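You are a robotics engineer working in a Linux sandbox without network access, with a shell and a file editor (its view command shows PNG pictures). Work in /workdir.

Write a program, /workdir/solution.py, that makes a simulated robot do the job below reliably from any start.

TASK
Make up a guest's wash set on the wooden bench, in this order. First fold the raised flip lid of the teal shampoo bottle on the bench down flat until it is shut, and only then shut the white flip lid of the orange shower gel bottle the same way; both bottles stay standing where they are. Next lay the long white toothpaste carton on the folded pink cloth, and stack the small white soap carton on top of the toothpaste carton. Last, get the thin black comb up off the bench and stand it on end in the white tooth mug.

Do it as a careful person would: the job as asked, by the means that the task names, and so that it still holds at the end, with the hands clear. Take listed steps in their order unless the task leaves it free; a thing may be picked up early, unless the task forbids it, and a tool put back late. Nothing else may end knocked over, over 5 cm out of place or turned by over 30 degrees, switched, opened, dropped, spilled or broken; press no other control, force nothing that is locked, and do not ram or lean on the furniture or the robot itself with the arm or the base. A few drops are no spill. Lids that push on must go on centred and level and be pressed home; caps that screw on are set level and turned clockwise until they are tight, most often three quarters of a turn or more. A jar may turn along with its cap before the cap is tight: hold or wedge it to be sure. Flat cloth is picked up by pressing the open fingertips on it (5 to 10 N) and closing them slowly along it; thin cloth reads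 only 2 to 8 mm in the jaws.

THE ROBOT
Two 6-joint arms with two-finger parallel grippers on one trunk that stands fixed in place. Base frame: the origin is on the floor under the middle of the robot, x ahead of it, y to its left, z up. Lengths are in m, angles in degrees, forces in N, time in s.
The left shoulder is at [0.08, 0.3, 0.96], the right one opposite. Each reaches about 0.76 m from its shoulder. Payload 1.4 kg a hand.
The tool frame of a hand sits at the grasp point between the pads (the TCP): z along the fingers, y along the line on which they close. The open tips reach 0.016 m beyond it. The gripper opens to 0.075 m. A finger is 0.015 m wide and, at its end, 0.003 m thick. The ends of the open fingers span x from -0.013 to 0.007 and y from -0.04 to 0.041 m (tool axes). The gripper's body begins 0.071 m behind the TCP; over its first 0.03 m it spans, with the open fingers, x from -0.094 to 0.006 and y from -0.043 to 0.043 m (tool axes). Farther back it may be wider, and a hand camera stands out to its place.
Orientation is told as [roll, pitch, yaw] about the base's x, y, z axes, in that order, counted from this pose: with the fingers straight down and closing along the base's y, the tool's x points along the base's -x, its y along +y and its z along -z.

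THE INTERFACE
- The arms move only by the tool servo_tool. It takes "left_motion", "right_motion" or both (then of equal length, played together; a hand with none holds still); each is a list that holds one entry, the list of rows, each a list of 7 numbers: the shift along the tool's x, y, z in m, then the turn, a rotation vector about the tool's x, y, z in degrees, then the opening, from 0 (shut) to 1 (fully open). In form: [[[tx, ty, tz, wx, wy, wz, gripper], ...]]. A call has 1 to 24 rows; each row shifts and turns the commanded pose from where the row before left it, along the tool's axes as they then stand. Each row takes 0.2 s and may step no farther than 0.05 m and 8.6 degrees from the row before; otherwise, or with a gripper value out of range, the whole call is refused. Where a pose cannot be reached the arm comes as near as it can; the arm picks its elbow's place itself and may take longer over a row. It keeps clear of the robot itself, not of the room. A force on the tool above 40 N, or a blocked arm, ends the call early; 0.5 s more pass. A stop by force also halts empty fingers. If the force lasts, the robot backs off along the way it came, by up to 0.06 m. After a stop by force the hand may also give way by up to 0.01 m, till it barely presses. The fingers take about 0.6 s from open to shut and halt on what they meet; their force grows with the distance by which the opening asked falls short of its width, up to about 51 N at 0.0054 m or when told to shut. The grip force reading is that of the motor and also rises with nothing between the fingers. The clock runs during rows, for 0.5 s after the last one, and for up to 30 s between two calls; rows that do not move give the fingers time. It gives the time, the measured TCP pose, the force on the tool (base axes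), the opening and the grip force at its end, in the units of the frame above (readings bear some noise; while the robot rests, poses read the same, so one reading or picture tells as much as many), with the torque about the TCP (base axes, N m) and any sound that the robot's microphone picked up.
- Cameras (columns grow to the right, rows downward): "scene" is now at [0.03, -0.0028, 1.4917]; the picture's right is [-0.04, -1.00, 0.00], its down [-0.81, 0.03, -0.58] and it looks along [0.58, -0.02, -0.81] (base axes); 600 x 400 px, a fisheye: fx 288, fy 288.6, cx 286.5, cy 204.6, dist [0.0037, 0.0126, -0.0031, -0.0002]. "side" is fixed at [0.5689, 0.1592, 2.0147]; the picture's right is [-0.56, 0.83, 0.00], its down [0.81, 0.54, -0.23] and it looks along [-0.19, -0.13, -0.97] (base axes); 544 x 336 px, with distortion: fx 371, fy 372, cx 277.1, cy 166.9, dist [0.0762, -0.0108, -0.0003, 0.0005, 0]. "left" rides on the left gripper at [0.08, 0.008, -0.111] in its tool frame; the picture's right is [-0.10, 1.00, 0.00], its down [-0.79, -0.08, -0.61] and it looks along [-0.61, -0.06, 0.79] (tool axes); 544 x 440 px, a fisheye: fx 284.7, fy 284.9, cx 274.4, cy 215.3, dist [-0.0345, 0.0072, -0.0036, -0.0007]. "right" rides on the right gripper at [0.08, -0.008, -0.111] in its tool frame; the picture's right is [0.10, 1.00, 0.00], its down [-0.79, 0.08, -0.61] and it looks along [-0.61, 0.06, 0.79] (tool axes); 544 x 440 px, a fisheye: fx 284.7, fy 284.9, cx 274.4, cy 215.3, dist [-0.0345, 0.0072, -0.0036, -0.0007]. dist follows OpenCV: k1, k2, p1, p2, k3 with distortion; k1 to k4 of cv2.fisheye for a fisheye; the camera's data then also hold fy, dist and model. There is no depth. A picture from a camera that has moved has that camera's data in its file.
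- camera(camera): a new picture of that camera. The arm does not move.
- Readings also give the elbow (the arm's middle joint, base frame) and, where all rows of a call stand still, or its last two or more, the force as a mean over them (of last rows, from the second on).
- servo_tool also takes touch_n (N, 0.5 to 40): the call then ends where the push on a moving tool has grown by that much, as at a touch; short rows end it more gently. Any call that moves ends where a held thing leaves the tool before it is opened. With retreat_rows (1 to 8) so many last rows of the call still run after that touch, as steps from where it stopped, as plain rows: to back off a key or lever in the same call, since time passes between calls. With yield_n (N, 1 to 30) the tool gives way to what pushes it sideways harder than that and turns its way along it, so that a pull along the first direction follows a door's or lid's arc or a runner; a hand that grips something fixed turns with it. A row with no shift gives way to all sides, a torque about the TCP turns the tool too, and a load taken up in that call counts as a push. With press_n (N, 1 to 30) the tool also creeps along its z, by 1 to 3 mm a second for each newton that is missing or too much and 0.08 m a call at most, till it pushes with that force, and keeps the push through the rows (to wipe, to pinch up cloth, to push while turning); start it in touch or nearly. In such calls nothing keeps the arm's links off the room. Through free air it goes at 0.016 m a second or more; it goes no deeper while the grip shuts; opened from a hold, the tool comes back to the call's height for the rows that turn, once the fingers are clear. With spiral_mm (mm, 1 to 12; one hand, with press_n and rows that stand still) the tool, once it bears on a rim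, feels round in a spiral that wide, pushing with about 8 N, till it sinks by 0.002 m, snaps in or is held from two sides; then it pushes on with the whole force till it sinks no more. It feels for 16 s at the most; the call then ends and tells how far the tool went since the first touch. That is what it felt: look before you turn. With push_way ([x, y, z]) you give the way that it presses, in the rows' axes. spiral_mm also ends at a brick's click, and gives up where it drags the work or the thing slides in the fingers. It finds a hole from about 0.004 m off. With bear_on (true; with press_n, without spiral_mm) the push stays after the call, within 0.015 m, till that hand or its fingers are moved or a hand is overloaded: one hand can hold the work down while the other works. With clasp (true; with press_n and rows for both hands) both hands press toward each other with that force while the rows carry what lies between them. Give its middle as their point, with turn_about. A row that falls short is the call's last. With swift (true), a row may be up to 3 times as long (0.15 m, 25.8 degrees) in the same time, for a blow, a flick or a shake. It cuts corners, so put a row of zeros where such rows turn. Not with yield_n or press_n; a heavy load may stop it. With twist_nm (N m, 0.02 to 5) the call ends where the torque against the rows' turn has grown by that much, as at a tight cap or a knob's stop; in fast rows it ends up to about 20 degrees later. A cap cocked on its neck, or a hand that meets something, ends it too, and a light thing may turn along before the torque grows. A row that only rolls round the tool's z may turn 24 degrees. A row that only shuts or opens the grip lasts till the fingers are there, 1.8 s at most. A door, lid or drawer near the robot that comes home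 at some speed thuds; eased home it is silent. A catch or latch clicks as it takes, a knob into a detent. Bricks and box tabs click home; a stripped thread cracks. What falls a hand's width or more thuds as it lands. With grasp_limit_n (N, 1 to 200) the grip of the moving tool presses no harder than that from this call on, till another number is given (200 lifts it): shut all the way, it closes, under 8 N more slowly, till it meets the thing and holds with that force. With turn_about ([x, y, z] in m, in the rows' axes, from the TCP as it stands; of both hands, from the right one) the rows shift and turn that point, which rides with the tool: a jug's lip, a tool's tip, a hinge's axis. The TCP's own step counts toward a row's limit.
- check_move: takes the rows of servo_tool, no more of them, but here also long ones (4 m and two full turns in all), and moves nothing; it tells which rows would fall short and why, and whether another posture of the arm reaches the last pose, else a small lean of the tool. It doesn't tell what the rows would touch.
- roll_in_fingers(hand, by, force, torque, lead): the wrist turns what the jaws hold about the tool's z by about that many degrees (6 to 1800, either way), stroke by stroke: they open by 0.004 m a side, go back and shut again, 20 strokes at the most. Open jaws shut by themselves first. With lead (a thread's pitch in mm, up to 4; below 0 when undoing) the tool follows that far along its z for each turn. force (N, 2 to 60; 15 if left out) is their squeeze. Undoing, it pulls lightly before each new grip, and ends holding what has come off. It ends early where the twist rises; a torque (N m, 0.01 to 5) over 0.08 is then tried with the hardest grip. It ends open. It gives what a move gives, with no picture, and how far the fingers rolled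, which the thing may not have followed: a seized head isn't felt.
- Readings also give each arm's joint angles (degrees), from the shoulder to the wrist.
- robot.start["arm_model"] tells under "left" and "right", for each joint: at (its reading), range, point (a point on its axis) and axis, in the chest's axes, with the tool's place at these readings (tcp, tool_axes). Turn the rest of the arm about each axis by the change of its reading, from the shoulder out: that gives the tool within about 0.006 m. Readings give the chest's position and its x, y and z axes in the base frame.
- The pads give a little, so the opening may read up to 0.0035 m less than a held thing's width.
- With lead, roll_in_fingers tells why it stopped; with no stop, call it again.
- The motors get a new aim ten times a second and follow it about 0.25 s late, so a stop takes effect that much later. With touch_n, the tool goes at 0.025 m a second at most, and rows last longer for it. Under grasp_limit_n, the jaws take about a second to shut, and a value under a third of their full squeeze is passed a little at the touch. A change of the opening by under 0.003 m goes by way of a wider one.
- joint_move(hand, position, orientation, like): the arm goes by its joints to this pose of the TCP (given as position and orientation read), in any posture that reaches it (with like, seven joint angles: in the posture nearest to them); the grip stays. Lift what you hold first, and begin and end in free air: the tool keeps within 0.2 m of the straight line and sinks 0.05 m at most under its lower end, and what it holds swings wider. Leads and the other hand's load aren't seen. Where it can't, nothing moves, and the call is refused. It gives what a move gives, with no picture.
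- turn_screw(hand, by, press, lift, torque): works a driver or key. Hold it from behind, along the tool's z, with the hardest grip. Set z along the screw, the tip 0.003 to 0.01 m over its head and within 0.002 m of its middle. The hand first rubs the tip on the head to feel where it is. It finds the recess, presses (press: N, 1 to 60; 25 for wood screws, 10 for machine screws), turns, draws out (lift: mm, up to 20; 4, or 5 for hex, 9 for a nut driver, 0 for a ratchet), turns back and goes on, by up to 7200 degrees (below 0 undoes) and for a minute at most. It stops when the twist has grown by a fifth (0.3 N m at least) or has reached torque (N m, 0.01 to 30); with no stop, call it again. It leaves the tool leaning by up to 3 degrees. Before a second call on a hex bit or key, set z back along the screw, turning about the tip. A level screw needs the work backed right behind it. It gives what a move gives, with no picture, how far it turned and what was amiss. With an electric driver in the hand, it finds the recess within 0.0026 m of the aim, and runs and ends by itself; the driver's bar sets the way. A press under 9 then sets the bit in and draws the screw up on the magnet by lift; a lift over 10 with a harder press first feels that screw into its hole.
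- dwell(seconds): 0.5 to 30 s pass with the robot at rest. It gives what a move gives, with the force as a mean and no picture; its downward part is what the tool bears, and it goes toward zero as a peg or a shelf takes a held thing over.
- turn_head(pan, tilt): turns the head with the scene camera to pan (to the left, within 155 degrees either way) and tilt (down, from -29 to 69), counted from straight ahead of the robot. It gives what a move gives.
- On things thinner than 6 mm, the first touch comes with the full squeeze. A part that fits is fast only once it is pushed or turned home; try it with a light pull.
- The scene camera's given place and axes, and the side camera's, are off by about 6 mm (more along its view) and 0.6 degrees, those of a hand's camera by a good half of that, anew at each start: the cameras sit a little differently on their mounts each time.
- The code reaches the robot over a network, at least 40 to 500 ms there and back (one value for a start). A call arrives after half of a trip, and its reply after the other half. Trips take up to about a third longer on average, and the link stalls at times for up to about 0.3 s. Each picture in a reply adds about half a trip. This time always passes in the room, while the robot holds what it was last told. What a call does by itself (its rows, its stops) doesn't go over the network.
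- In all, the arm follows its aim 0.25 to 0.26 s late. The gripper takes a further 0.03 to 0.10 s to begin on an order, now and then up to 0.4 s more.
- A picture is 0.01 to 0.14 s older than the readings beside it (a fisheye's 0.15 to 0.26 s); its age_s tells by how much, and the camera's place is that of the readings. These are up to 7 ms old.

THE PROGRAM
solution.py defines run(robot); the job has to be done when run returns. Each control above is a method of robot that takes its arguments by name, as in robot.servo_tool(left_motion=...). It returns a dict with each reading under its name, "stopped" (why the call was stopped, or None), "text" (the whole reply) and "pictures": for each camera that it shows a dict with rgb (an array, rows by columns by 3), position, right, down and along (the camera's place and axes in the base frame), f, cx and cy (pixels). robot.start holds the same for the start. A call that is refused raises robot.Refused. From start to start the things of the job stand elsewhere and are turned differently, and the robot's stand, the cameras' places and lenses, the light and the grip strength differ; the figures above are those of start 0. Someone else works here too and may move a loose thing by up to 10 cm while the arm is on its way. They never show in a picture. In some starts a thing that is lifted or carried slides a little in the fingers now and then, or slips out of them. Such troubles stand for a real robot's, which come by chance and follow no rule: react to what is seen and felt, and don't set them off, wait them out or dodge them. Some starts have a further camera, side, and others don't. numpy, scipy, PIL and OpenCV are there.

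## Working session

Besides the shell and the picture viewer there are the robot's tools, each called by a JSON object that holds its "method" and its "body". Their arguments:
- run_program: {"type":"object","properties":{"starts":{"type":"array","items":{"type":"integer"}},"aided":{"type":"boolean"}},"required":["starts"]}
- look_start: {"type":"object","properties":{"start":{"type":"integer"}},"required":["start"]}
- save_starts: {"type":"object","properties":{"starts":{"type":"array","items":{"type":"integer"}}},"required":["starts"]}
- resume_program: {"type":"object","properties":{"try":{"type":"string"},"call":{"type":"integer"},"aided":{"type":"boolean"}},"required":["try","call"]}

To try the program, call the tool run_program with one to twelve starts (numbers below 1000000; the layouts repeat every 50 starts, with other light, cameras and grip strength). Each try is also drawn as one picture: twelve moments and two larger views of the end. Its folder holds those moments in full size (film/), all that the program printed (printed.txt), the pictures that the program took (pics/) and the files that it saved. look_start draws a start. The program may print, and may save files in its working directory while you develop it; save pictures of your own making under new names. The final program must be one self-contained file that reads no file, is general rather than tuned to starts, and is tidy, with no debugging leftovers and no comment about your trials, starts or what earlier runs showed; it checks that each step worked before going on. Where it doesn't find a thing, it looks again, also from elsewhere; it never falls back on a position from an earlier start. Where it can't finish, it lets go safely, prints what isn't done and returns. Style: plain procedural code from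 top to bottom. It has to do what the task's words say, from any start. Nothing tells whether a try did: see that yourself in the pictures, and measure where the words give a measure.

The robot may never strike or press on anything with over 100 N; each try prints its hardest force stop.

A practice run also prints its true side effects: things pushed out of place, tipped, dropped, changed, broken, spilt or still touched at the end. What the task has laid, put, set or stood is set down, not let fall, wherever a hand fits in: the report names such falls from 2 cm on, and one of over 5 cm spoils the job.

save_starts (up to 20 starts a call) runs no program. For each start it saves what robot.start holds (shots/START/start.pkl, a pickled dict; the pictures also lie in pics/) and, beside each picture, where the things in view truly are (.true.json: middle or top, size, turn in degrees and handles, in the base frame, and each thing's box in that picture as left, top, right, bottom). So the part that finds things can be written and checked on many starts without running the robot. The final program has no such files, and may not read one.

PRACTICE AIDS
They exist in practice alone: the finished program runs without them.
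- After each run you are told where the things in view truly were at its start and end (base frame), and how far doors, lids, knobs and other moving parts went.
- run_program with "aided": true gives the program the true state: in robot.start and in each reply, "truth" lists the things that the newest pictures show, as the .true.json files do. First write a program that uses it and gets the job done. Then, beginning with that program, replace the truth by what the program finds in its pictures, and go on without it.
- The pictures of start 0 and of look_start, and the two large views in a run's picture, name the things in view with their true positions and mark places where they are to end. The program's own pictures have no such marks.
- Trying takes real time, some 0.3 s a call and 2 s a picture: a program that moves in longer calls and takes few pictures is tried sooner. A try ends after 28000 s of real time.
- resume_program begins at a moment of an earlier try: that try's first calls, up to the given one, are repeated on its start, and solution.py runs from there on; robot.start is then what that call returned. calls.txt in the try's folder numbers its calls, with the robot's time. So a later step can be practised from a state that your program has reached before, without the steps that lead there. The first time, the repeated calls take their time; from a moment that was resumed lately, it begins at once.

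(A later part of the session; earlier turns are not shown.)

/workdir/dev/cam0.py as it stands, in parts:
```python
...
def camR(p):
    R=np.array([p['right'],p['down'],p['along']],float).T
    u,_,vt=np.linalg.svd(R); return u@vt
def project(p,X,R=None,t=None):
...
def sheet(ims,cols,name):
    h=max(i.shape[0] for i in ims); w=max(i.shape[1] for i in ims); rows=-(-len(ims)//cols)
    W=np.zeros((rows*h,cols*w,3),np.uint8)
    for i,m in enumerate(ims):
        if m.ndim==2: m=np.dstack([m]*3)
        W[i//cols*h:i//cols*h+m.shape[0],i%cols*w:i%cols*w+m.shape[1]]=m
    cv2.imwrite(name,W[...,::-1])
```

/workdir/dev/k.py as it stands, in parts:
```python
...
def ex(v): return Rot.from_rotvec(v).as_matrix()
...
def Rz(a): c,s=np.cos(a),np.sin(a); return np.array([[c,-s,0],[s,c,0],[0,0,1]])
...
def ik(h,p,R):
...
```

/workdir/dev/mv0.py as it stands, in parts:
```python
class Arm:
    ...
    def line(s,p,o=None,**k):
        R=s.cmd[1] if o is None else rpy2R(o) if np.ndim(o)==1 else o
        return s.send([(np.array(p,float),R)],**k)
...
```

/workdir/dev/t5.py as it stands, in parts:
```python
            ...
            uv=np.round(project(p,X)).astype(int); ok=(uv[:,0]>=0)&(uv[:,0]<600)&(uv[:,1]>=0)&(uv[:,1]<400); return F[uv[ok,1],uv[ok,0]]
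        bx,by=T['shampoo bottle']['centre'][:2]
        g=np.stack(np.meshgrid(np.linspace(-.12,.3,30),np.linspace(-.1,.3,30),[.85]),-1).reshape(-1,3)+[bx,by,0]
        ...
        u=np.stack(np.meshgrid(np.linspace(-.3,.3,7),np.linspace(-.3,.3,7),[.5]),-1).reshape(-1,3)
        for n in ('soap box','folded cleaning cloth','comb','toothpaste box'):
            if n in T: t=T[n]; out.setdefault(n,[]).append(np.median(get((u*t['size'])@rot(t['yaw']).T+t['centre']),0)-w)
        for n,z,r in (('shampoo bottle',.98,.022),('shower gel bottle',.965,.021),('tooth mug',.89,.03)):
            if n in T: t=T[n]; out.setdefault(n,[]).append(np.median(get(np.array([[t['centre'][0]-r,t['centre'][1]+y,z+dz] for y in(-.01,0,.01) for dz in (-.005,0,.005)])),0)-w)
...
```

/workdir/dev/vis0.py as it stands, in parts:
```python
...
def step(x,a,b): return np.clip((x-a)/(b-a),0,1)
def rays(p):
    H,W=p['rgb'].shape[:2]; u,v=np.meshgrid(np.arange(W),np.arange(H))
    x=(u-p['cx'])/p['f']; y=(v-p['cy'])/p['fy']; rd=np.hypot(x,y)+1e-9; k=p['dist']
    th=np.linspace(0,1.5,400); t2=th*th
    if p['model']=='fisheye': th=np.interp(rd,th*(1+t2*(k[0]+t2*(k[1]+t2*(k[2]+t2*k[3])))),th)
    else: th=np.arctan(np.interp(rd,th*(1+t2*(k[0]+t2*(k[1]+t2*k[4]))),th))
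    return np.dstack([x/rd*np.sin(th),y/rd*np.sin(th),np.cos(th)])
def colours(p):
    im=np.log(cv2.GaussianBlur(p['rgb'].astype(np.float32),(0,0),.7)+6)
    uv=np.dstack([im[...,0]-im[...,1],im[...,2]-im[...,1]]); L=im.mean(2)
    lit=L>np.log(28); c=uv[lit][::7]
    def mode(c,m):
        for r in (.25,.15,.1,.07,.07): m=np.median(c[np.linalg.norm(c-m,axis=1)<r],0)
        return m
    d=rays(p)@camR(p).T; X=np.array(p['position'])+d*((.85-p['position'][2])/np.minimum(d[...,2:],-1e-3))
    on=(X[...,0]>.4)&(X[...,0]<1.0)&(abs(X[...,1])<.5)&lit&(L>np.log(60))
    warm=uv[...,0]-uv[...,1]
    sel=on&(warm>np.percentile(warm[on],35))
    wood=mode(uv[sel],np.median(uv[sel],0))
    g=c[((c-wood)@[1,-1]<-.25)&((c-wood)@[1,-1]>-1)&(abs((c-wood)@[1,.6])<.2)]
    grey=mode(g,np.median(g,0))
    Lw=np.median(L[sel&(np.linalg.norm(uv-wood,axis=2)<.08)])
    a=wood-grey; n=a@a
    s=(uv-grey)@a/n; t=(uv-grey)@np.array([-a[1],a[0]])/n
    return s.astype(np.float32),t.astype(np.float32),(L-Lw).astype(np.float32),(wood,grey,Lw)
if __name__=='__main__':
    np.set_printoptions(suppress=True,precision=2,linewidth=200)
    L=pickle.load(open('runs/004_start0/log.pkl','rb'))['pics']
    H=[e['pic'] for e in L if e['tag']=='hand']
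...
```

View /workdir/view/a.png

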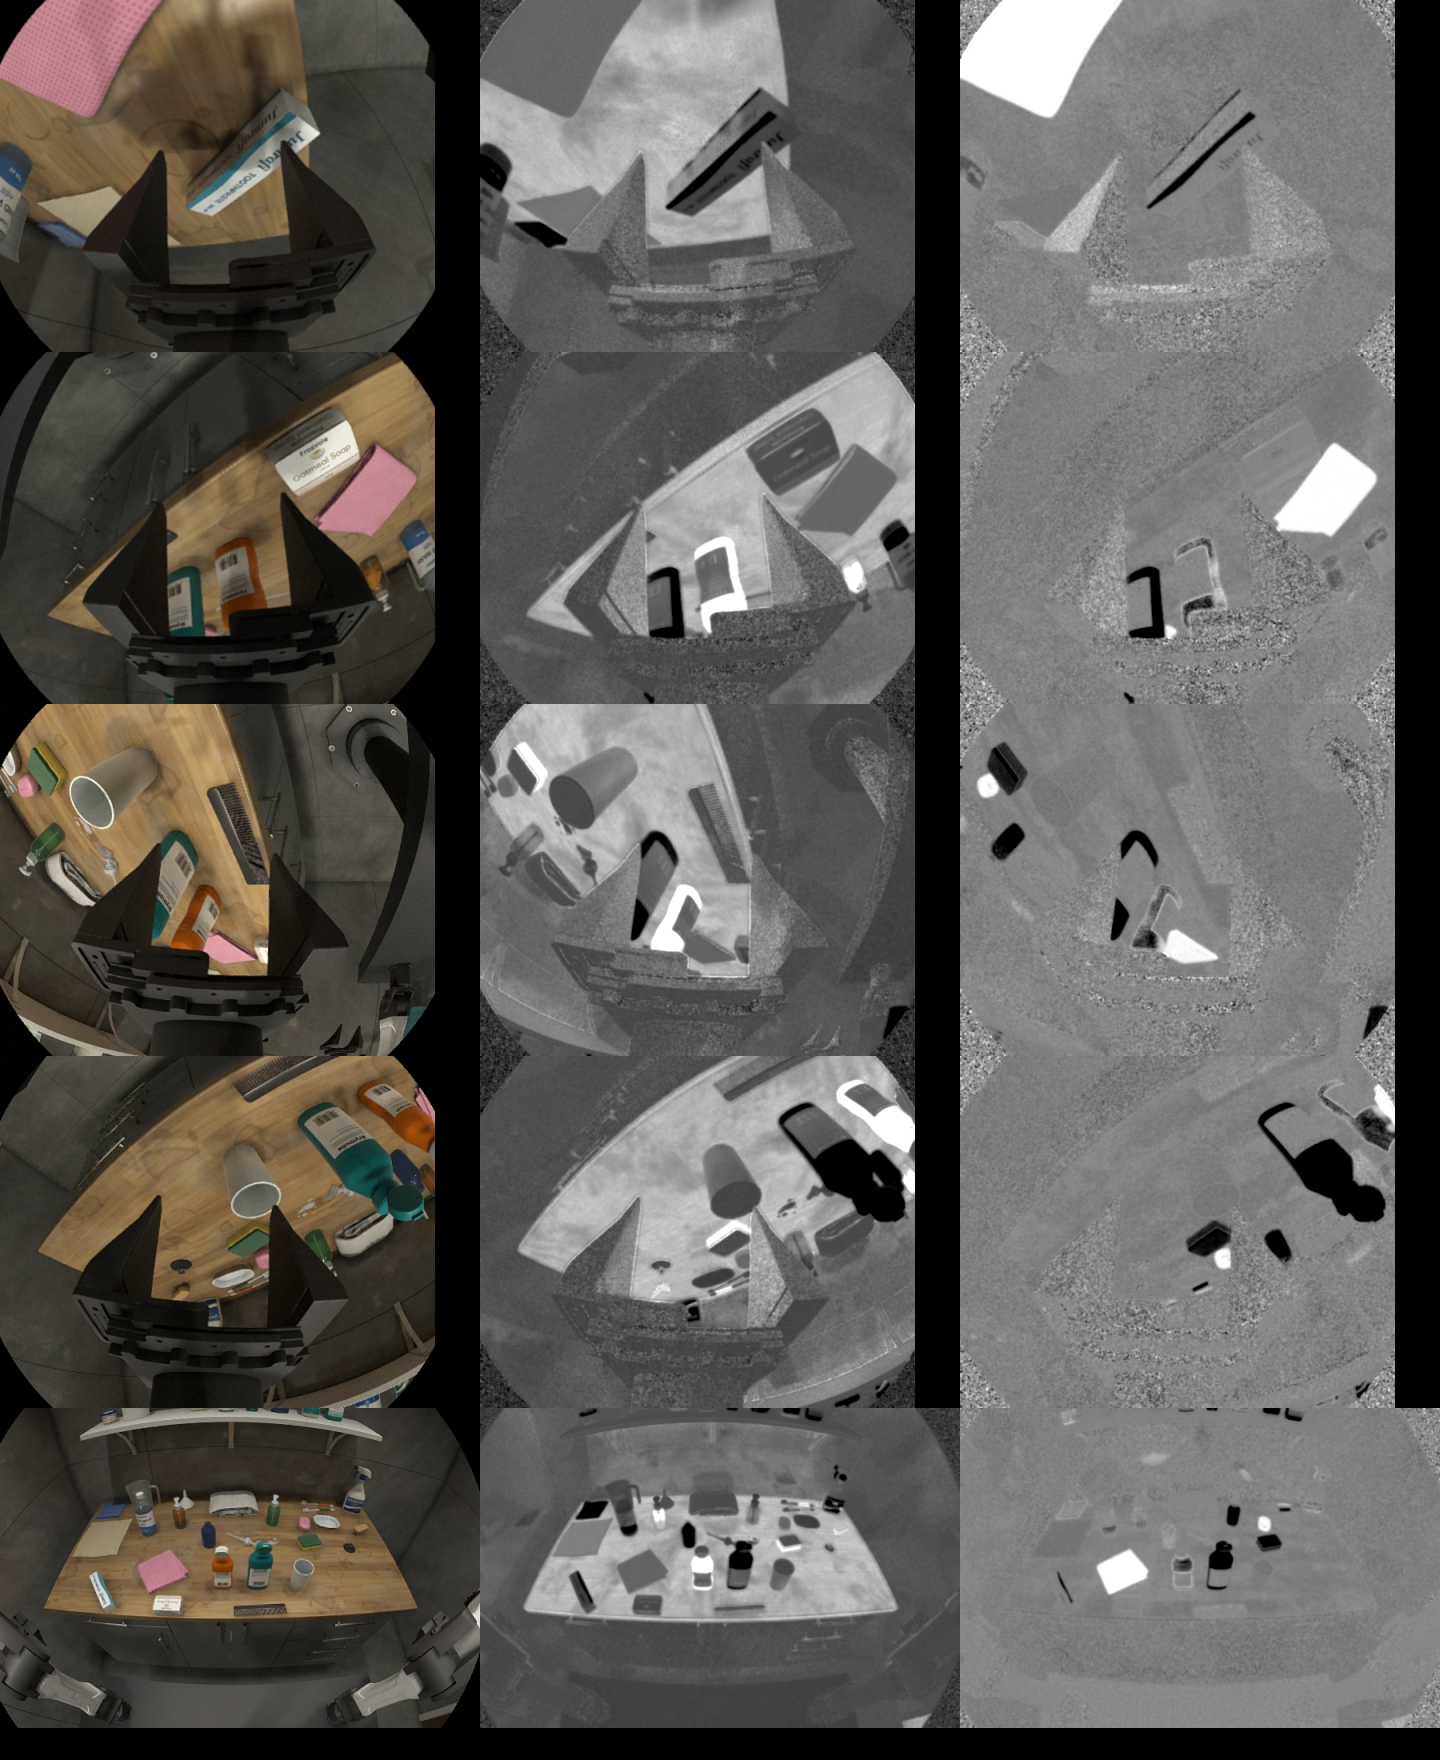

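```bash
cd /workdir; cat > dev/gt.py <<'E'
import sys; sys.path.insert(0,'dev')
from vis0 import *
from scipy.optimize import least_squares
np.set_printoptions(suppress=True,precision=2,linewidth=200)
WOOD=np.array([.195,-.28])
def prep(p):
    im=np.log(cv2.GaussianBlur(p['rgb'].astype(np.float32),(0,0),.7)+6)
    uv=np.dstack([im[...,0]-im[...,1],im[...,2]-im[...,1]]); L=im.mean(2)
    c=uv[L>np.log(35)]
    Hh=cv2.GaussianBlur(np.histogram2d(c[:,0],c[:,1],bins=160,range=[[-.8,.8]]*2)[0],(0,0),2.5)
    sc=(Hh+1e-3)**.5*np.roll(Hh+1e-3,(-20,28),(0,1))
    g=(np.array(np.unravel_index(np.argmax(sc[50:110,50:110]),(60,60)))+50.5)/100-.8
    s=(uv-g)@WOOD/(WOOD@WOOD); t=(uv-g)@np.array([.28,.195])/(WOOD@WOOD)
    plain=(1-step(s,.5,.85))*(1-step(t,.35,.7))
    teal=(1-step(s,-1.2,-.4))*(1-step(t,-.9,-.4)); orange=step(s,1.4,2.2)
    p['maps']={k:v.astype(np.float32) for k,v in dict(plain=plain,comb=1-step(s,.65,.95),teal=np.maximum(teal,.5*plain),orange=np.maximum(orange,.5*plain),pink=step(t,.35,.8),wood=step(s,.35,.75)*(1-step(s,1.6,2.2))*(1-step(abs(t),.4,.7)),dark=1-step(L,np.log(40),np.log(75))).items()}
    p['f32']=p['rgb'].astype(np.float32)
    p['ok']=(rays(p)[...,2]>np.cos(np.radians(58))).astype(np.uint8)
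def box(sx,sy,z0,z1): return np.array([[a*sx/2,b*sy/2,z] for a in(-1,1) for b in(-1,1) for z in(z0,z1)])
def ring(a,b,z,n=2,m=32):
    t=np.arange(m)*2*np.pi/m; c,s=np.cos(t),np.sin(t)
    return np.c_[a*np.sign(c)*abs(c)**(2/n),b*np.sign(s)*abs(s)**(2/n),np.full(m,z)]
def sil(V,eye,step_=.02):
    d=V-eye; w=d.mean(0); w/=np.linalg.norm(w); a=np.cross(w,[.3,.1,1]); a/=np.linalg.norm(a); b=np.cross(w,a)
    z=np.maximum(d@w,1e-3); i=cv2.convexHull((np.c_[d@a/z,d@b/z]*1000).astype(np.float32),returnPoints=False).ravel()
    A=V[i]; B=np.roll(A,-1,0); ln=np.linalg.norm(np.cross(A-eye,B-eye),axis=1)/np.linalg.norm((A+B)/2-eye,axis=1)**2
    cum=np.r_[0,np.cumsum(ln)]; s=np.arange(step_/2,cum[-1],step_); k=np.searchsorted(cum,s)-1
    X=A[k]+(B-A)[k]*((s-cum[k])/ln[k])[:,None]; N=np.cross((B-A)[k],X-eye)
    return X,N/np.linalg.norm(N,axis=1)[:,None]
def hidden(V,X,eye,full):
    eq=ConvexHull(V).equations; o=eq[:,:3]@eye+eq[:,3]+.0004; d=(X-eye)@eq[:,:3].T
    t=-o/np.where(abs(d)<1e-12,1e-12,d); t0=np.where(d<0,t,0).max(1); t1=np.where(d>=0,t,9).min(1)
    return (t0<t1)&((t0<1)|full)
def look(m,uv): return cv2.remap(m,uv[...,0].astype(np.float32),uv[...,1].astype(np.float32),cv2.INTER_LINEAR,borderMode=cv2.BORDER_CONSTANT)
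def measure(p,cls,uv,n,D):
    ds=np.arange(-D-3,D+4); tg=n[:,::-1]*[1,-1]
    m=sum(look(p['maps'][cls],uv[:,None]+n[:,None]*ds[:,None]+k*tg[:,None]) for k in(-2,0,2))/3
    c=sum(m[:,3-k:m.shape[1]-3-k]-m[:,3+k:m.shape[1]-3+k] for k in(1,2,3))/3
    j=np.argmax(c*np.exp(-.5*(ds[3:-3]/(D*1.2))**2),1); q=c[np.arange(len(j)),j]; d=ds[3:-3][j].astype(float)
    for it in range(2):
        e=np.linspace(-2.5,2.5,11)
        col=sum(look(p['f32'],uv[:,None]+n[:,None]*(d[:,None]+e)[...,None]+k*tg[:,None]) for k in(-2,-1,0,1,2))/5
        a,b=col[:,0],col[:,-1]; f=np.clip(((col-a[:,None])*(b-a)[:,None]).sum(2)/(((b-a)**2).sum(1)[:,None]+1e-6),0,1)
        d+=2.5-np.trapezoid(f,e,axis=1)
    return d,(q>.3)&(np.linalg.norm(b-a,axis=1)>12)&(look(p['ok'],uv+n*d[:,None])>0)
def finger(gap,sg,pad=0):
    V=np.array([[.007,0,.016],[.007,.003,.016],[-.004,0,.016],[-.004,.003,.016],[.007,0,-.06],[.007,.026,-.048],[.007,.026,-.06],[-.07,0,-.06],[-.07,.026,-.06]])
    return (V+[0,gap/2,0])*[1,sg,1]
def gripmask(p,P,R,gap):
    m=np.zeros(p['ok'].shape,np.uint8); eye=np.array(p['position'])
    for V in (finger(gap,1),finger(gap,-1),box(.1,.09,-.11,-.052)+[-.044,0,0],box(.06,.06,-.16,-.08)+[-.044,0,0]):
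        X,_=sil(V@R.T+P,eye,.01); cv2.fillPoly(m,[project(p,X).astype(np.int32)],1)
    p['ok']&=1-cv2.dilate(m,np.ones((21,21),np.uint8))
def bottle(w,t,h,prof):
    return [np.r_[ring(t/2*a[2],w/2*a[1],a[0],a[3]),ring(t/2*b[2],w/2*b[1],b[0],b[3])] for a,b in zip(prof,prof[1:])]
def world(truth,par):
    T={t['name']:t for t in truth}; out=[]
    def add(n,cls,parts,c,yaw): out.append((n,cls,[V@Rz(np.radians(yaw)).T+[c[0],c[1],.85] for V in parts]))
    for n,cls in(('soap box','plain'),('toothpaste box','plain'),('comb','comb')):
        t=T[n]; add(n,cls,[box(t['size'][0],t['size'][1],0,t['size'][2])],t['centre'],t['yaw'])
    t=T['tooth mug']; add('mug','plain',[np.r_[ring(par['mb'],par['mb'],0),ring(par['mt'],par['mt'],.1)]],t['centre'],0)
    for n,cls in(('shampoo bottle','teal'),('shower gel bottle','orange')):
        add(n,cls,[np.r_[ring(*par[cls][0:2],.004,2.6),ring(*par[cls][0:2],.13 if cls=='teal' else .02,2.6)]],T[n]['centre'],0)
    return out,np.array(T['shampoo bottle']['centre'])
def points(p,W,bench,R,t):
    out=[]
    for n,cls,parts in W:
        for i,V in enumerate(parts):
            X,N=sil(V,t); keep=np.ones(len(X),bool)
            if n=='shampoo bottle': keep&=X[:,2]<.975
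            if n=='shower gel bottle': keep&=X[:,2]<.866
            for n2,_,ps in W:
                for j,U in enumerate(ps):
                    if U is not V: keep&=~hidden(U,X,t,n2==n)
            out.append((n,cls,X[keep],N[keep]))
    x0,y0,y1,th=bench
    for n,A,B,o in (('front',[x0,y0],[x0,y1],[-1,0]),('left',[x0,y1],[x0+.2,y1],[0,1]),('right',[x0,y0],[x0+.4,y0],[0,-1])):
        z=.85-(th if (t[:2]-A)@o>0 else 0); X=np.c_[np.linspace(A,B,int(np.linalg.norm(np.subtract(A,B))/.012))[1:-1]]; X=np.c_[X,np.full(len(X),z)]
        N=np.cross(np.r_[np.subtract(B,A),0],X-t); N/=np.linalg.norm(N,axis=1)[:,None]; N*=np.sign(N@np.r_[o,0])[:,None]
        keep=np.ones(len(X),bool)
        for _,_,ps in W:
            for U in ps: keep&=~hidden(U,X,t,False)
        out.append((n,'wood',X[keep],N[keep]))
    return out
def obs(p,W,bench,R,t,D):
    O=[]
    for n,cls,X,N in points(p,W,bench,R,t):
        if not len(X): continue
        uv=project(p,X,R,t); ok=(look(p['ok'],uv[None])[0]>0)&((X-t)@R[:,2]>0)
        X,N,uv=X[ok],N[ok],uv[ok]
        if not len(X): continue
        J=np.stack([(project(p,X+e*1e-5,R,t)-uv)/1e-5 for e in np.eye(3)],2)
        tg=np.einsum('nij,nj->ni',J,np.cross(N,X-t)); nn=tg[:,::-1]*[1,-1]; nn/=np.linalg.norm(nn,axis=1)[:,None]
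        nn*=np.sign((np.einsum('nij,nj->ni',J,N)*nn).sum(1))[:,None]
        d,ok=measure(p,cls,uv,nn,D)
        O.append((n,X[ok],np.einsum('ni,nij->nj',nn,J)[ok],d[ok],uv[ok],nn[ok],uv))
    return O
def fit(p,W,bench,x=None,Ds=(25,20,14,10,7,4,3,3)):
    R0,t0=camR(p),np.array(p['position']); x=np.zeros(6) if x is None else x.copy(); sig=np.r_[[.02]*3,[.08]*3]
    for D in Ds:
        R,t=ex(x[3:])@R0,t0+x[:3]; O=obs(p,W,bench,R,t,D)
        X,G,d=[np.concatenate([o[i] for o in O]) for i in(1,2,3)]
        J=-np.c_[G,np.cross(X-t,G)]; dx=np.zeros(6)
        for it in range(10):
            w=1/(1+((d-J@dx)/(max(D/5,.7)))**2)/max(D/3,1)**2
            Hs=J.T@(J*w[:,None])+np.diag(sig**-2); dx=np.linalg.solve(Hs,J.T@(w*d)-x/sig**2)
        x+=dx
    return x,O,np.sqrt(np.diag(np.linalg.inv(Hs)))
def show(p,O):
    im=p['rgb'].copy(); im[p['ok']==0]//=2
    for n,X,G,d,uv,nn,alluv in O:
        for a in alluv: cv2.circle(im,tuple(np.round(a).astype(int)),1,(255,0,0),-1)
        for a,e in zip(uv,d): cv2.circle(im,tuple(np.round(a).astype(int)),1,(0,255,0) if abs(e)<1.2 else (255,255,0),-1)
    return im
par=dict(mb=.027,mt=.0345,teal=(.022,.038),orange=(.021,.034))
if __name__=='__main__':
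    L=pickle.load(open(sys.argv[1]+'/log.pkl','rb'))['pics']
    W,b=world(L[0]['truth'],par); bench=[b[0]-.14,b[1]-.68,b[1]+.72,.03]
    ims=[]
    for e in L[:2]:
        p=e['pic']; prep(p)
        X=np.stack(np.meshgrid(np.arange(-1,1,.0025),np.arange(.2,1.2,.0025),[.85]),-1)[:,:,0][...,[1,0,2]]
        im=look(p['rgb'],project(p,X))
        for y in bench[1:3]: cv2.line(im,(int((y+1)/.0025),0),(int((y+1)/.0025),400),(0,255,0),1)
        cv2.line(im,(0,int((bench[0]-.2)/.0025)),(800,int((bench[0]-.2)/.0025)),(0,255,0),1)
        ims.append(im)
    sheet(ims,2,'view/a.png')
E
python3 dev/gt.py runs/004_start0
```

```text
Traceback (most recent call last):
  File "/workdir/dev/gt.py", line 118, in <module>
    W,b=world(L[0]['truth'],par); bench=[b[0]-.14,b[1]-.68,b[1]+.72,.03]
        ~~~~~^^^^^^^^^^^^^^^^^^^
  File "/workdir/dev/gt.py", line 63, in world
    add(n,cls,[np.r_[ring(*par[cls][0:2],.004,2.6),ring(*par[cls][0:2],.13 if cls=='teal' else .02,2.6)]],T[n]['centre'],0)
                                                                                                          ~^^^
KeyError: 'shampoo bottle'
```

View /workdir/view/a.png

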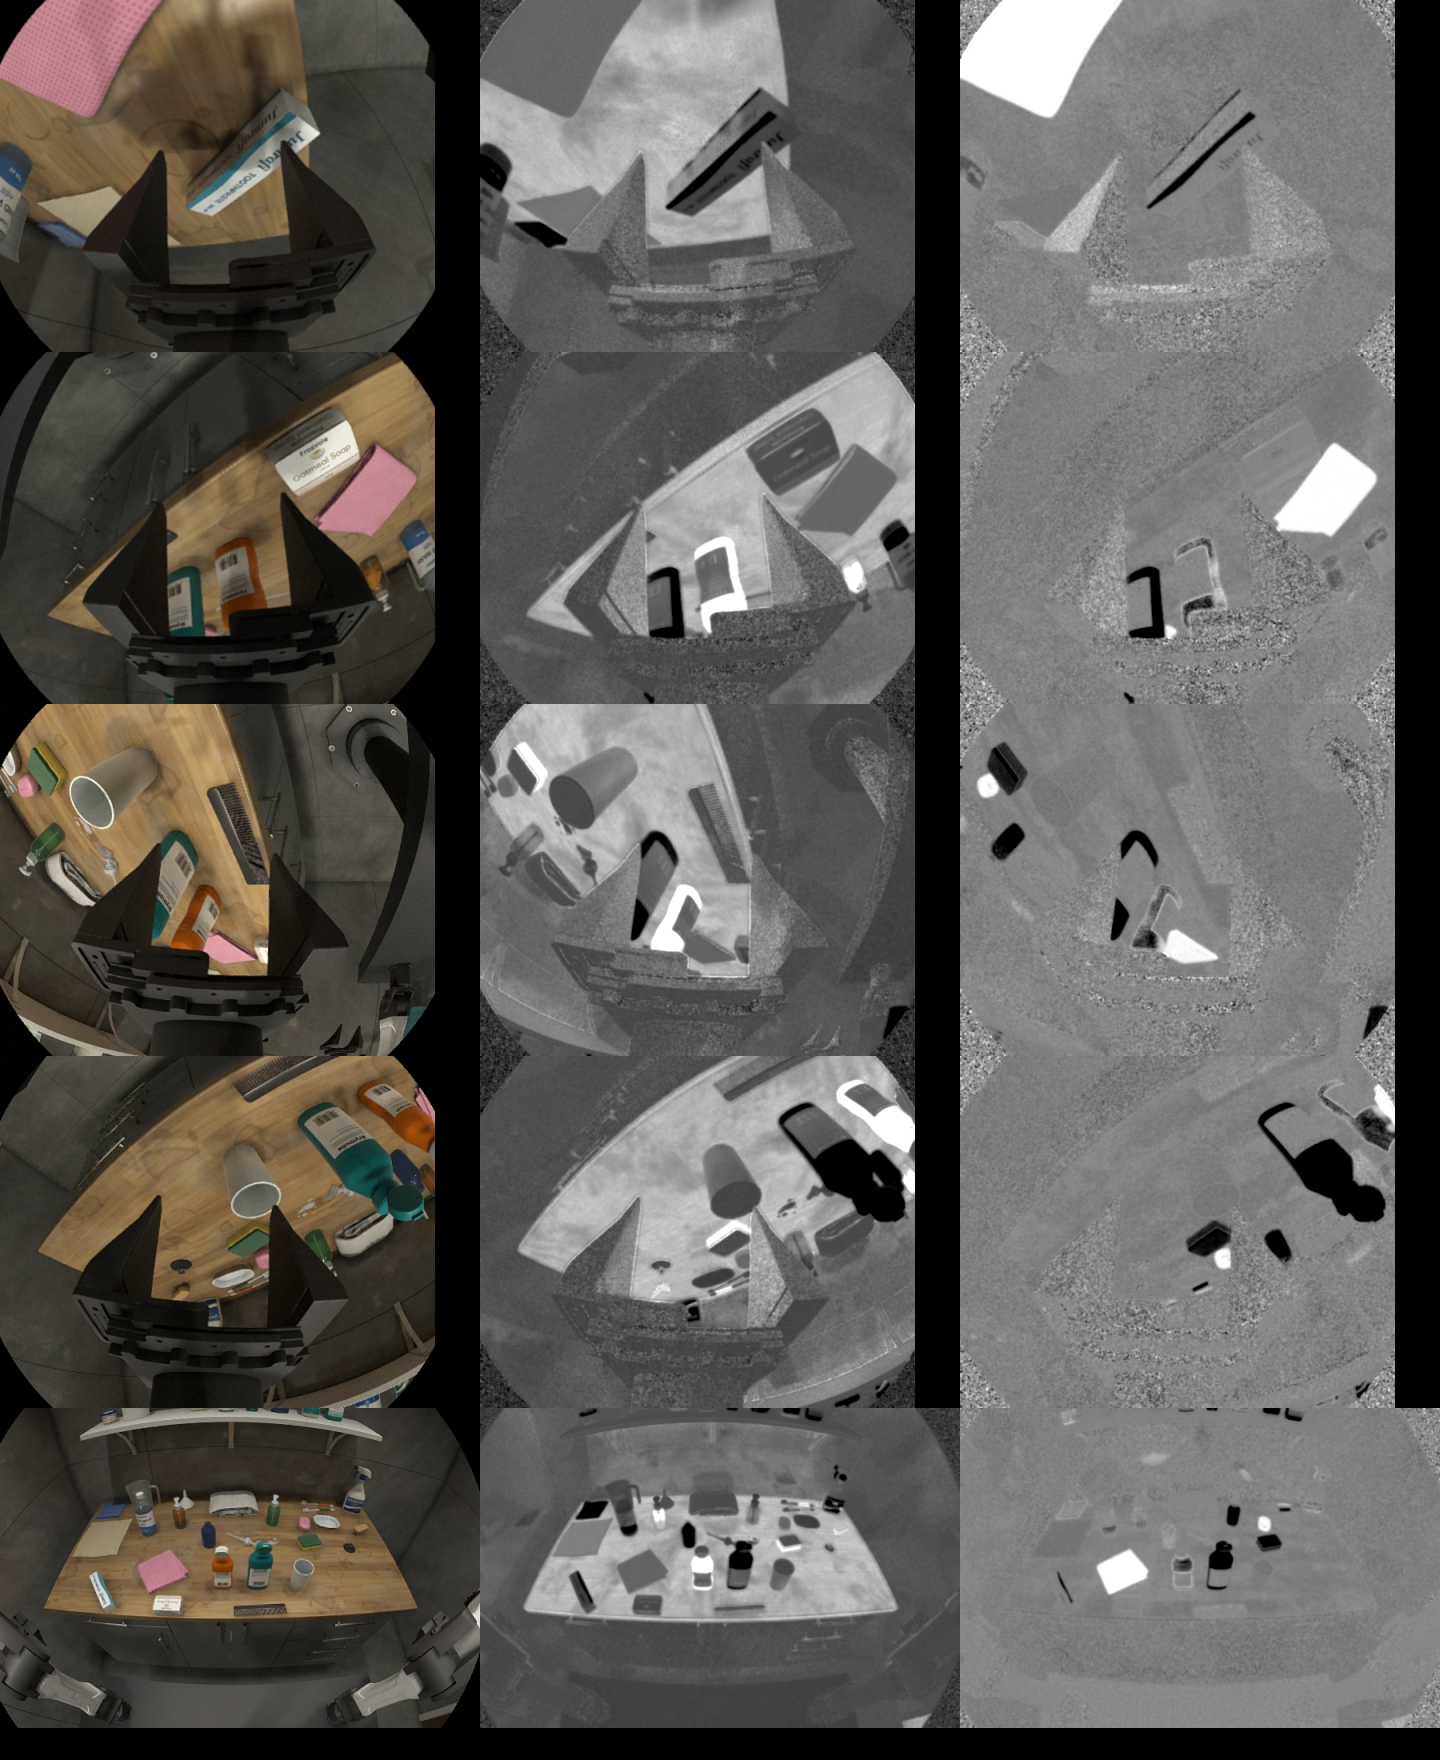

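```bash
cd /workdir; cat >> dev/cam0.py <<'E'
def start_truth(s):
    import glob,json
    T={}
    for f in glob.glob(f'/workdir/shots/{s%50}/pics/*.true.json'):
        for t in json.load(open(f))['things']: T[t['name']]=t
    return list(T.values())
E
sed -i "s/world(L\[0\]\['truth'\],par)/world(start_truth(int(sys.argv[1].split('start')[1])),par)/" dev/gt.py; python3 dev/gt.py runs/004_start0 && python3 -c "
import pickle
L=pickle.load(open('runs/004_start0/log.pkl','rb'))['pics']
for e in L[:3]: print([t['name'] for t in e['truth']])"
```

```text
['shampoo bottle flip lid', 'shower gel bottle flip lid', 'toothpaste box', 'folded cleaning cloth', 'soap box', 'comb', 'tooth mug']
['shampoo bottle flip lid', 'shower gel bottle flip lid', 'toothpaste box', 'folded cleaning cloth', 'soap box', 'comb', 'tooth mug']
['shampoo bottle flip lid', 'shower gel bottle flip lid', 'toothpaste box', 'folded cleaning cloth', 'soap box', 'comb', 'tooth mug']
```

View /workdir/view/a.png

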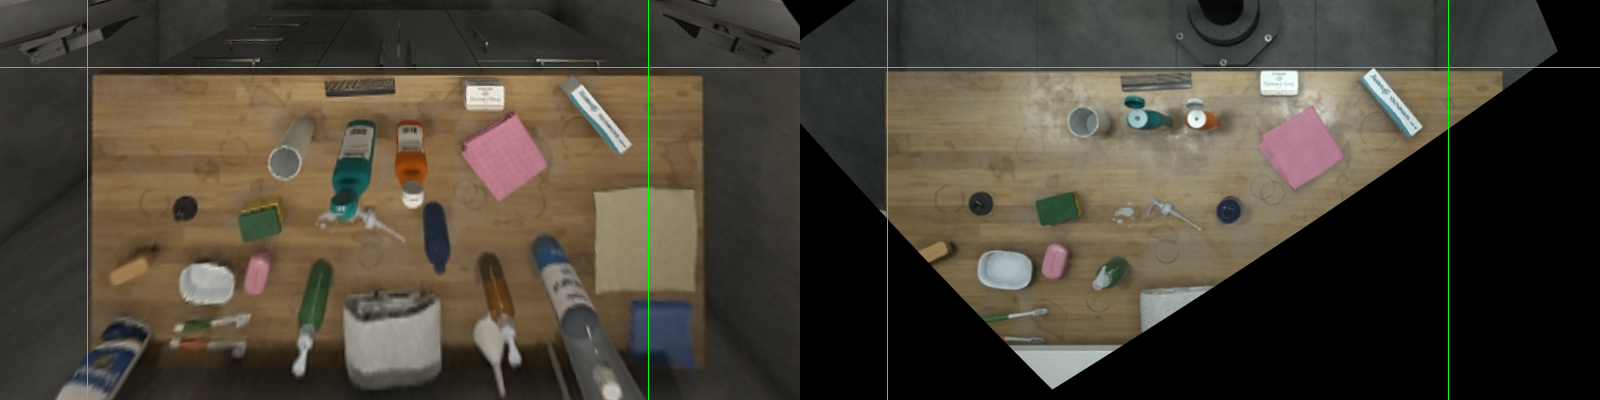

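```bash
cd /workdir; cat > dev/t6.py <<'E'
import sys; sys.path.insert(0,'dev')
from gt import *
run=sys.argv[1]
L=[e for e in pickle.load(open(run+'/log.pkl','rb'))['pics'] if e['tag']=='hand']
W,b=world(start_truth(int(run.split('start')[1])),par); bench=[b[0]-.13,b[1]+.1-.765,b[1]+.1+.765,.03]
ims=[]; res={}; out=[]
for e in L:
    p=e['pic']; prep(p); (P,R),cmd,gap=e['arms'][e['cam']]; gripmask(p,P,R,gap)
    x,O,sd=fit(p,W,bench)
    t0=np.array(p['position']); dP=x[:3]+np.cross(x[3:],P-t0)
    d=np.concatenate([o[3] for o in O]); n=sum(len(o[6]) for o in O)
    print(e['cam'][0],np.degrees(ik(e['cam'],P,R)).round(0),'rot(tool)',np.degrees(R.T@x[3:]).round(1),'dTCP world',(dP*1000).round(0),'tool',(R.T@dP*1000).round(0),'sd %.1f %.1f'%(sd[:3].max()*1000,np.degrees(sd[3:].max())),(abs(d)<1.2).sum(),n)
    for o in O: res.setdefault(o[0],[]).extend((o[3]/np.linalg.norm(o[2],axis=1)*1000).tolist())
    ims.append(show(p,O)); out.append((e['cam'],P,R,x,sd,t0,(abs(d)<1.2).sum()/n))
print({k:(len(v),np.round(np.median(v),2)) for k,v in res.items() if len(v)})
pickle.dump(out,open(run+'/gt.pkl','wb'))
sheet([ims[i] for i in (0,3,5,9,14,17,18,20,24)],3,'view/a.png')
E
time python3 dev/t6.py runs/004_start0
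```

```text
Traceback (most recent call last):
  File "/workdir/dev/t6.py", line 9, in <module>
    x,O,sd=fit(p,W,bench)
           ~~~^^^^^^^^^^^
  File "/workdir/dev/gt.py", line 101, in fit
    R,t=ex(x[3:])@R0,t0+x[:3]; O=obs(p,W,bench,R,t,D)
                                 ~~~^^^^^^^^^^^^^^^^^
  File "/workdir/dev/gt.py", line 96, in obs
    O.append((n,X[ok],np.einsum('ni,nij->nj',nn,J)[ok],d[ok],uv[ok],nn[ok],uv))
                ~^^^^
IndexError: boolean index did not match indexed array along axis 1; size of axis is 3 but size of corresponding boolean axis is 74

real	0m0.426s
user	0m0.539s
sys	0m0.059s
```

```bash
cd /workdir; sed -i "s/(look(p\['ok'\],uv+n\*d\[:,None\])>0)/(look(p['ok'],(uv+n*d[:,None])[None])[0]>0)/" dev/gt.py; time python3 dev/t6.py runs/004_start0
```

```text
l [ 12.  26.  65.  80. -12. -67.] rot(tool) [-1.6 -0.3  2. ] dTCP world [-0. -1. -3.] tool [ 2. -0.  2.] sd 3.8 1.1 74 85
l [ 8.  5. 88. 67. 10. 14.] rot(tool) [-0.8  2.5  1.1] dTCP world [ 2. -3. -3.] tool [-1. -2.  4.] sd 0.8 0.3 197 265
l [-3. 48. 17. 87. -2. 34.] rot(tool) [-0.3  2.5  1.1] dTCP world [-2.  0. -2.] tool [ 2. -1.  0.] sd 13.4 1.5 23 77
l [-29.  -8.  95.  84. -10.  51.] rot(tool) [0.1 0.3 2.1] dTCP world [-3. 11.  3.] tool [11.  0. -3.] sd 9.6 1.8 56 69
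l [  2.   6.  83.  91.   3. -38.] rot(tool) [-1.9  0.5  2. ] dTCP world [-1.  2.  2.] tool [-1.  2. -2.] sd 2.4 0.5 79 103
l [-35.   7.  84.  74.  -3.  -2.] rot(tool) [-2.7  1.1  1.9] dTCP world [-2.  0. -2.] tool [ 2. -1.  2.] sd 1.6 0.4 115 158
l [-4. 30. 63. 67. 13. -2.] rot(tool) [-1.8  2.   1.5] dTCP world [ 3. -1. -2.] tool [-2. -0.  3.] sd 1.1 0.4 75 117
l [ 11.  23.  66.  80.   9. -37.] rot(tool) [-6.4  3.8  1. ] dTCP world [ 14.   2. -16.] tool [-10.  -4.  18.] sd 2.8 0.8 73 109
l [ -8.  27.  50.  85. -11.  26.] rot(tool) [-1.4  1.   1.7] dTCP world [-2. -4. -3.] tool [ 0. -6.  2.] sd 1.3 0.3 115 207
l [-16.  37.  46.  87. -28. -85.] rot(tool) [-1.2  0.7  0.4] dTCP world [11. -5. 17.] tool [ -7. -14. -14.] sd 3.1 0.7 60 90
l [ 3. 17. 84. 69.  3. 12.] rot(tool) [-0.8  1.9  1.8] dTCP world [ 1. -4. -4.] tool [-1. -4.  4.] sd 0.6 0.2 164 217
l [ -9.  -8. 107.  59.  -2. -46.] rot(tool) [ 1.1 -4.1  2. ] dTCP world [ -8.   4. -10.] tool [ 7. 10.  6.] sd 1.7 0.5 118 155
l [-40.  23.  71.  95. -17. -50.] rot(tool) [-2.6 -0.2  2. ] dTCP world [ 7.  2. -5.] tool [-7. -0.  6.] sd 1.4 0.4 149 220
l [-22.  -3. 104.  60.  -4. -38.] rot(tool) [-1.8 -1.5  2. ] dTCP world [  1.   1. -10.] tool [ 1.  2. 10.] sd 1.2 0.3 132 231
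r [ 27.  -3.  91.  70.   5. -40.] rot(tool) [-1.5  1.   0.3] dTCP world [-3. -4. -0.] tool [ 4.  1. -1.] sd 1.6 0.4 113 161
r [ 32.  -2.  93.  71.   8. -36.] rot(tool) [-1.2  1.   0.2] dTCP world [-3. -4.  1.] tool [ 5.  1. -2.] sd 1.8 0.4 116 162
r [ 8. 14. 65. 92. -1.  8.] rot(tool) [0.1 3.  0.2] dTCP world [1. 1. 5.] tool [-2.  1. -4.] sd 1.8 0.4 171 235
r [ 5.  3. 70. 88.  2. 44.] rot(tool) [1.  2.2 0.3] dTCP world [1. 1. 1.] tool [-0.  2. -1.] sd 2.5 0.5 133 187
r [26. 19. 61. 94.  1. 23.] rot(tool) [0.9 3.  0.5] dTCP world [ 2. -1.  8.] tool [-3. -1. -7.] sd 1.6 0.4 174 224
r [  3.   2.  91.  79.  -1. -71.] rot(tool) [-1.4  0.1 -0.2] dTCP world [-5. -1.  4.] tool [ 2.  3. -5.] sd 5.0 0.9 45 66
r [25. 12. 78. 86. 18.  3.] rot(tool) [-0.5  2.3 -0.4] dTCP world [-1. -2.  4.] tool [ 1. -2. -4.] sd 2.3 0.5 128 167
r [15.  8. 77. 85. -8. -8.] rot(tool) [-0.   2.   0.4] dTCP world [-5. -1.  8.] tool [ 3.  2. -8.] sd 1.8 0.4 184 236
r [17. -6. 91. 66. -5. 27.] rot(tool) [1.  2.4 0.6] dTCP world [-1. -2.  3.] tool [-0. -1. -4.] sd 1.6 0.3 194 248
r [24.  2. 88. 74. 17.  4.] rot(tool) [-0.3  2.6 -0.3] dTCP world [-2. -1.  3.] tool [ 1. -1. -3.] sd 1.7 0.3 163 214
r [27. 17. 80. 86. 15. 18.] rot(tool) [-0.   1.5 -0.1] dTCP world [-1. -2.  4.] tool [ 1. -2. -4.] sd 1.8 0.4 108 139
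r [-11.   0.  97.  71.  -9. -56.] rot(tool) [ 0.1 -1.2 -0.6] dTCP world [-11.  -3.   1.] tool [ 9.  6. -4.] sd 4.5 1.0 60 80
r [30.  1. 93. 70. -9. 23.] rot(tool) [1.4 0.7 0.4] dTCP world [-7. -2.  3.] tool [ 7. -0. -5.] sd 1.8 0.4 199 238
r [37.  2. 92. 71. 14. -7.] rot(tool) [ 0.2  1.5 -0.1] dTCP world [-6. -4.  3.] tool [ 6.  0. -5.] sd 2.1 0.4 158 204
{'toothpaste box': (405, np.float64(0.09)), 'front': (1330, np.float64(-0.25)), 'soap box': (681, np.float64(-0.34)), 'comb': (634, np.float64(-0.45)), 'mug': (407, np.float64(1.14)), 'shampoo bottle': (336, np.float64(-0.0)), 'shower gel bottle': (176, np.float64(0.11)), 'right': (121, np.float64(0.16)), 'left': (77, np.float64(-1.25))}
real	0m4.577s
user	0m4.405s
sys	0m0.372s
```

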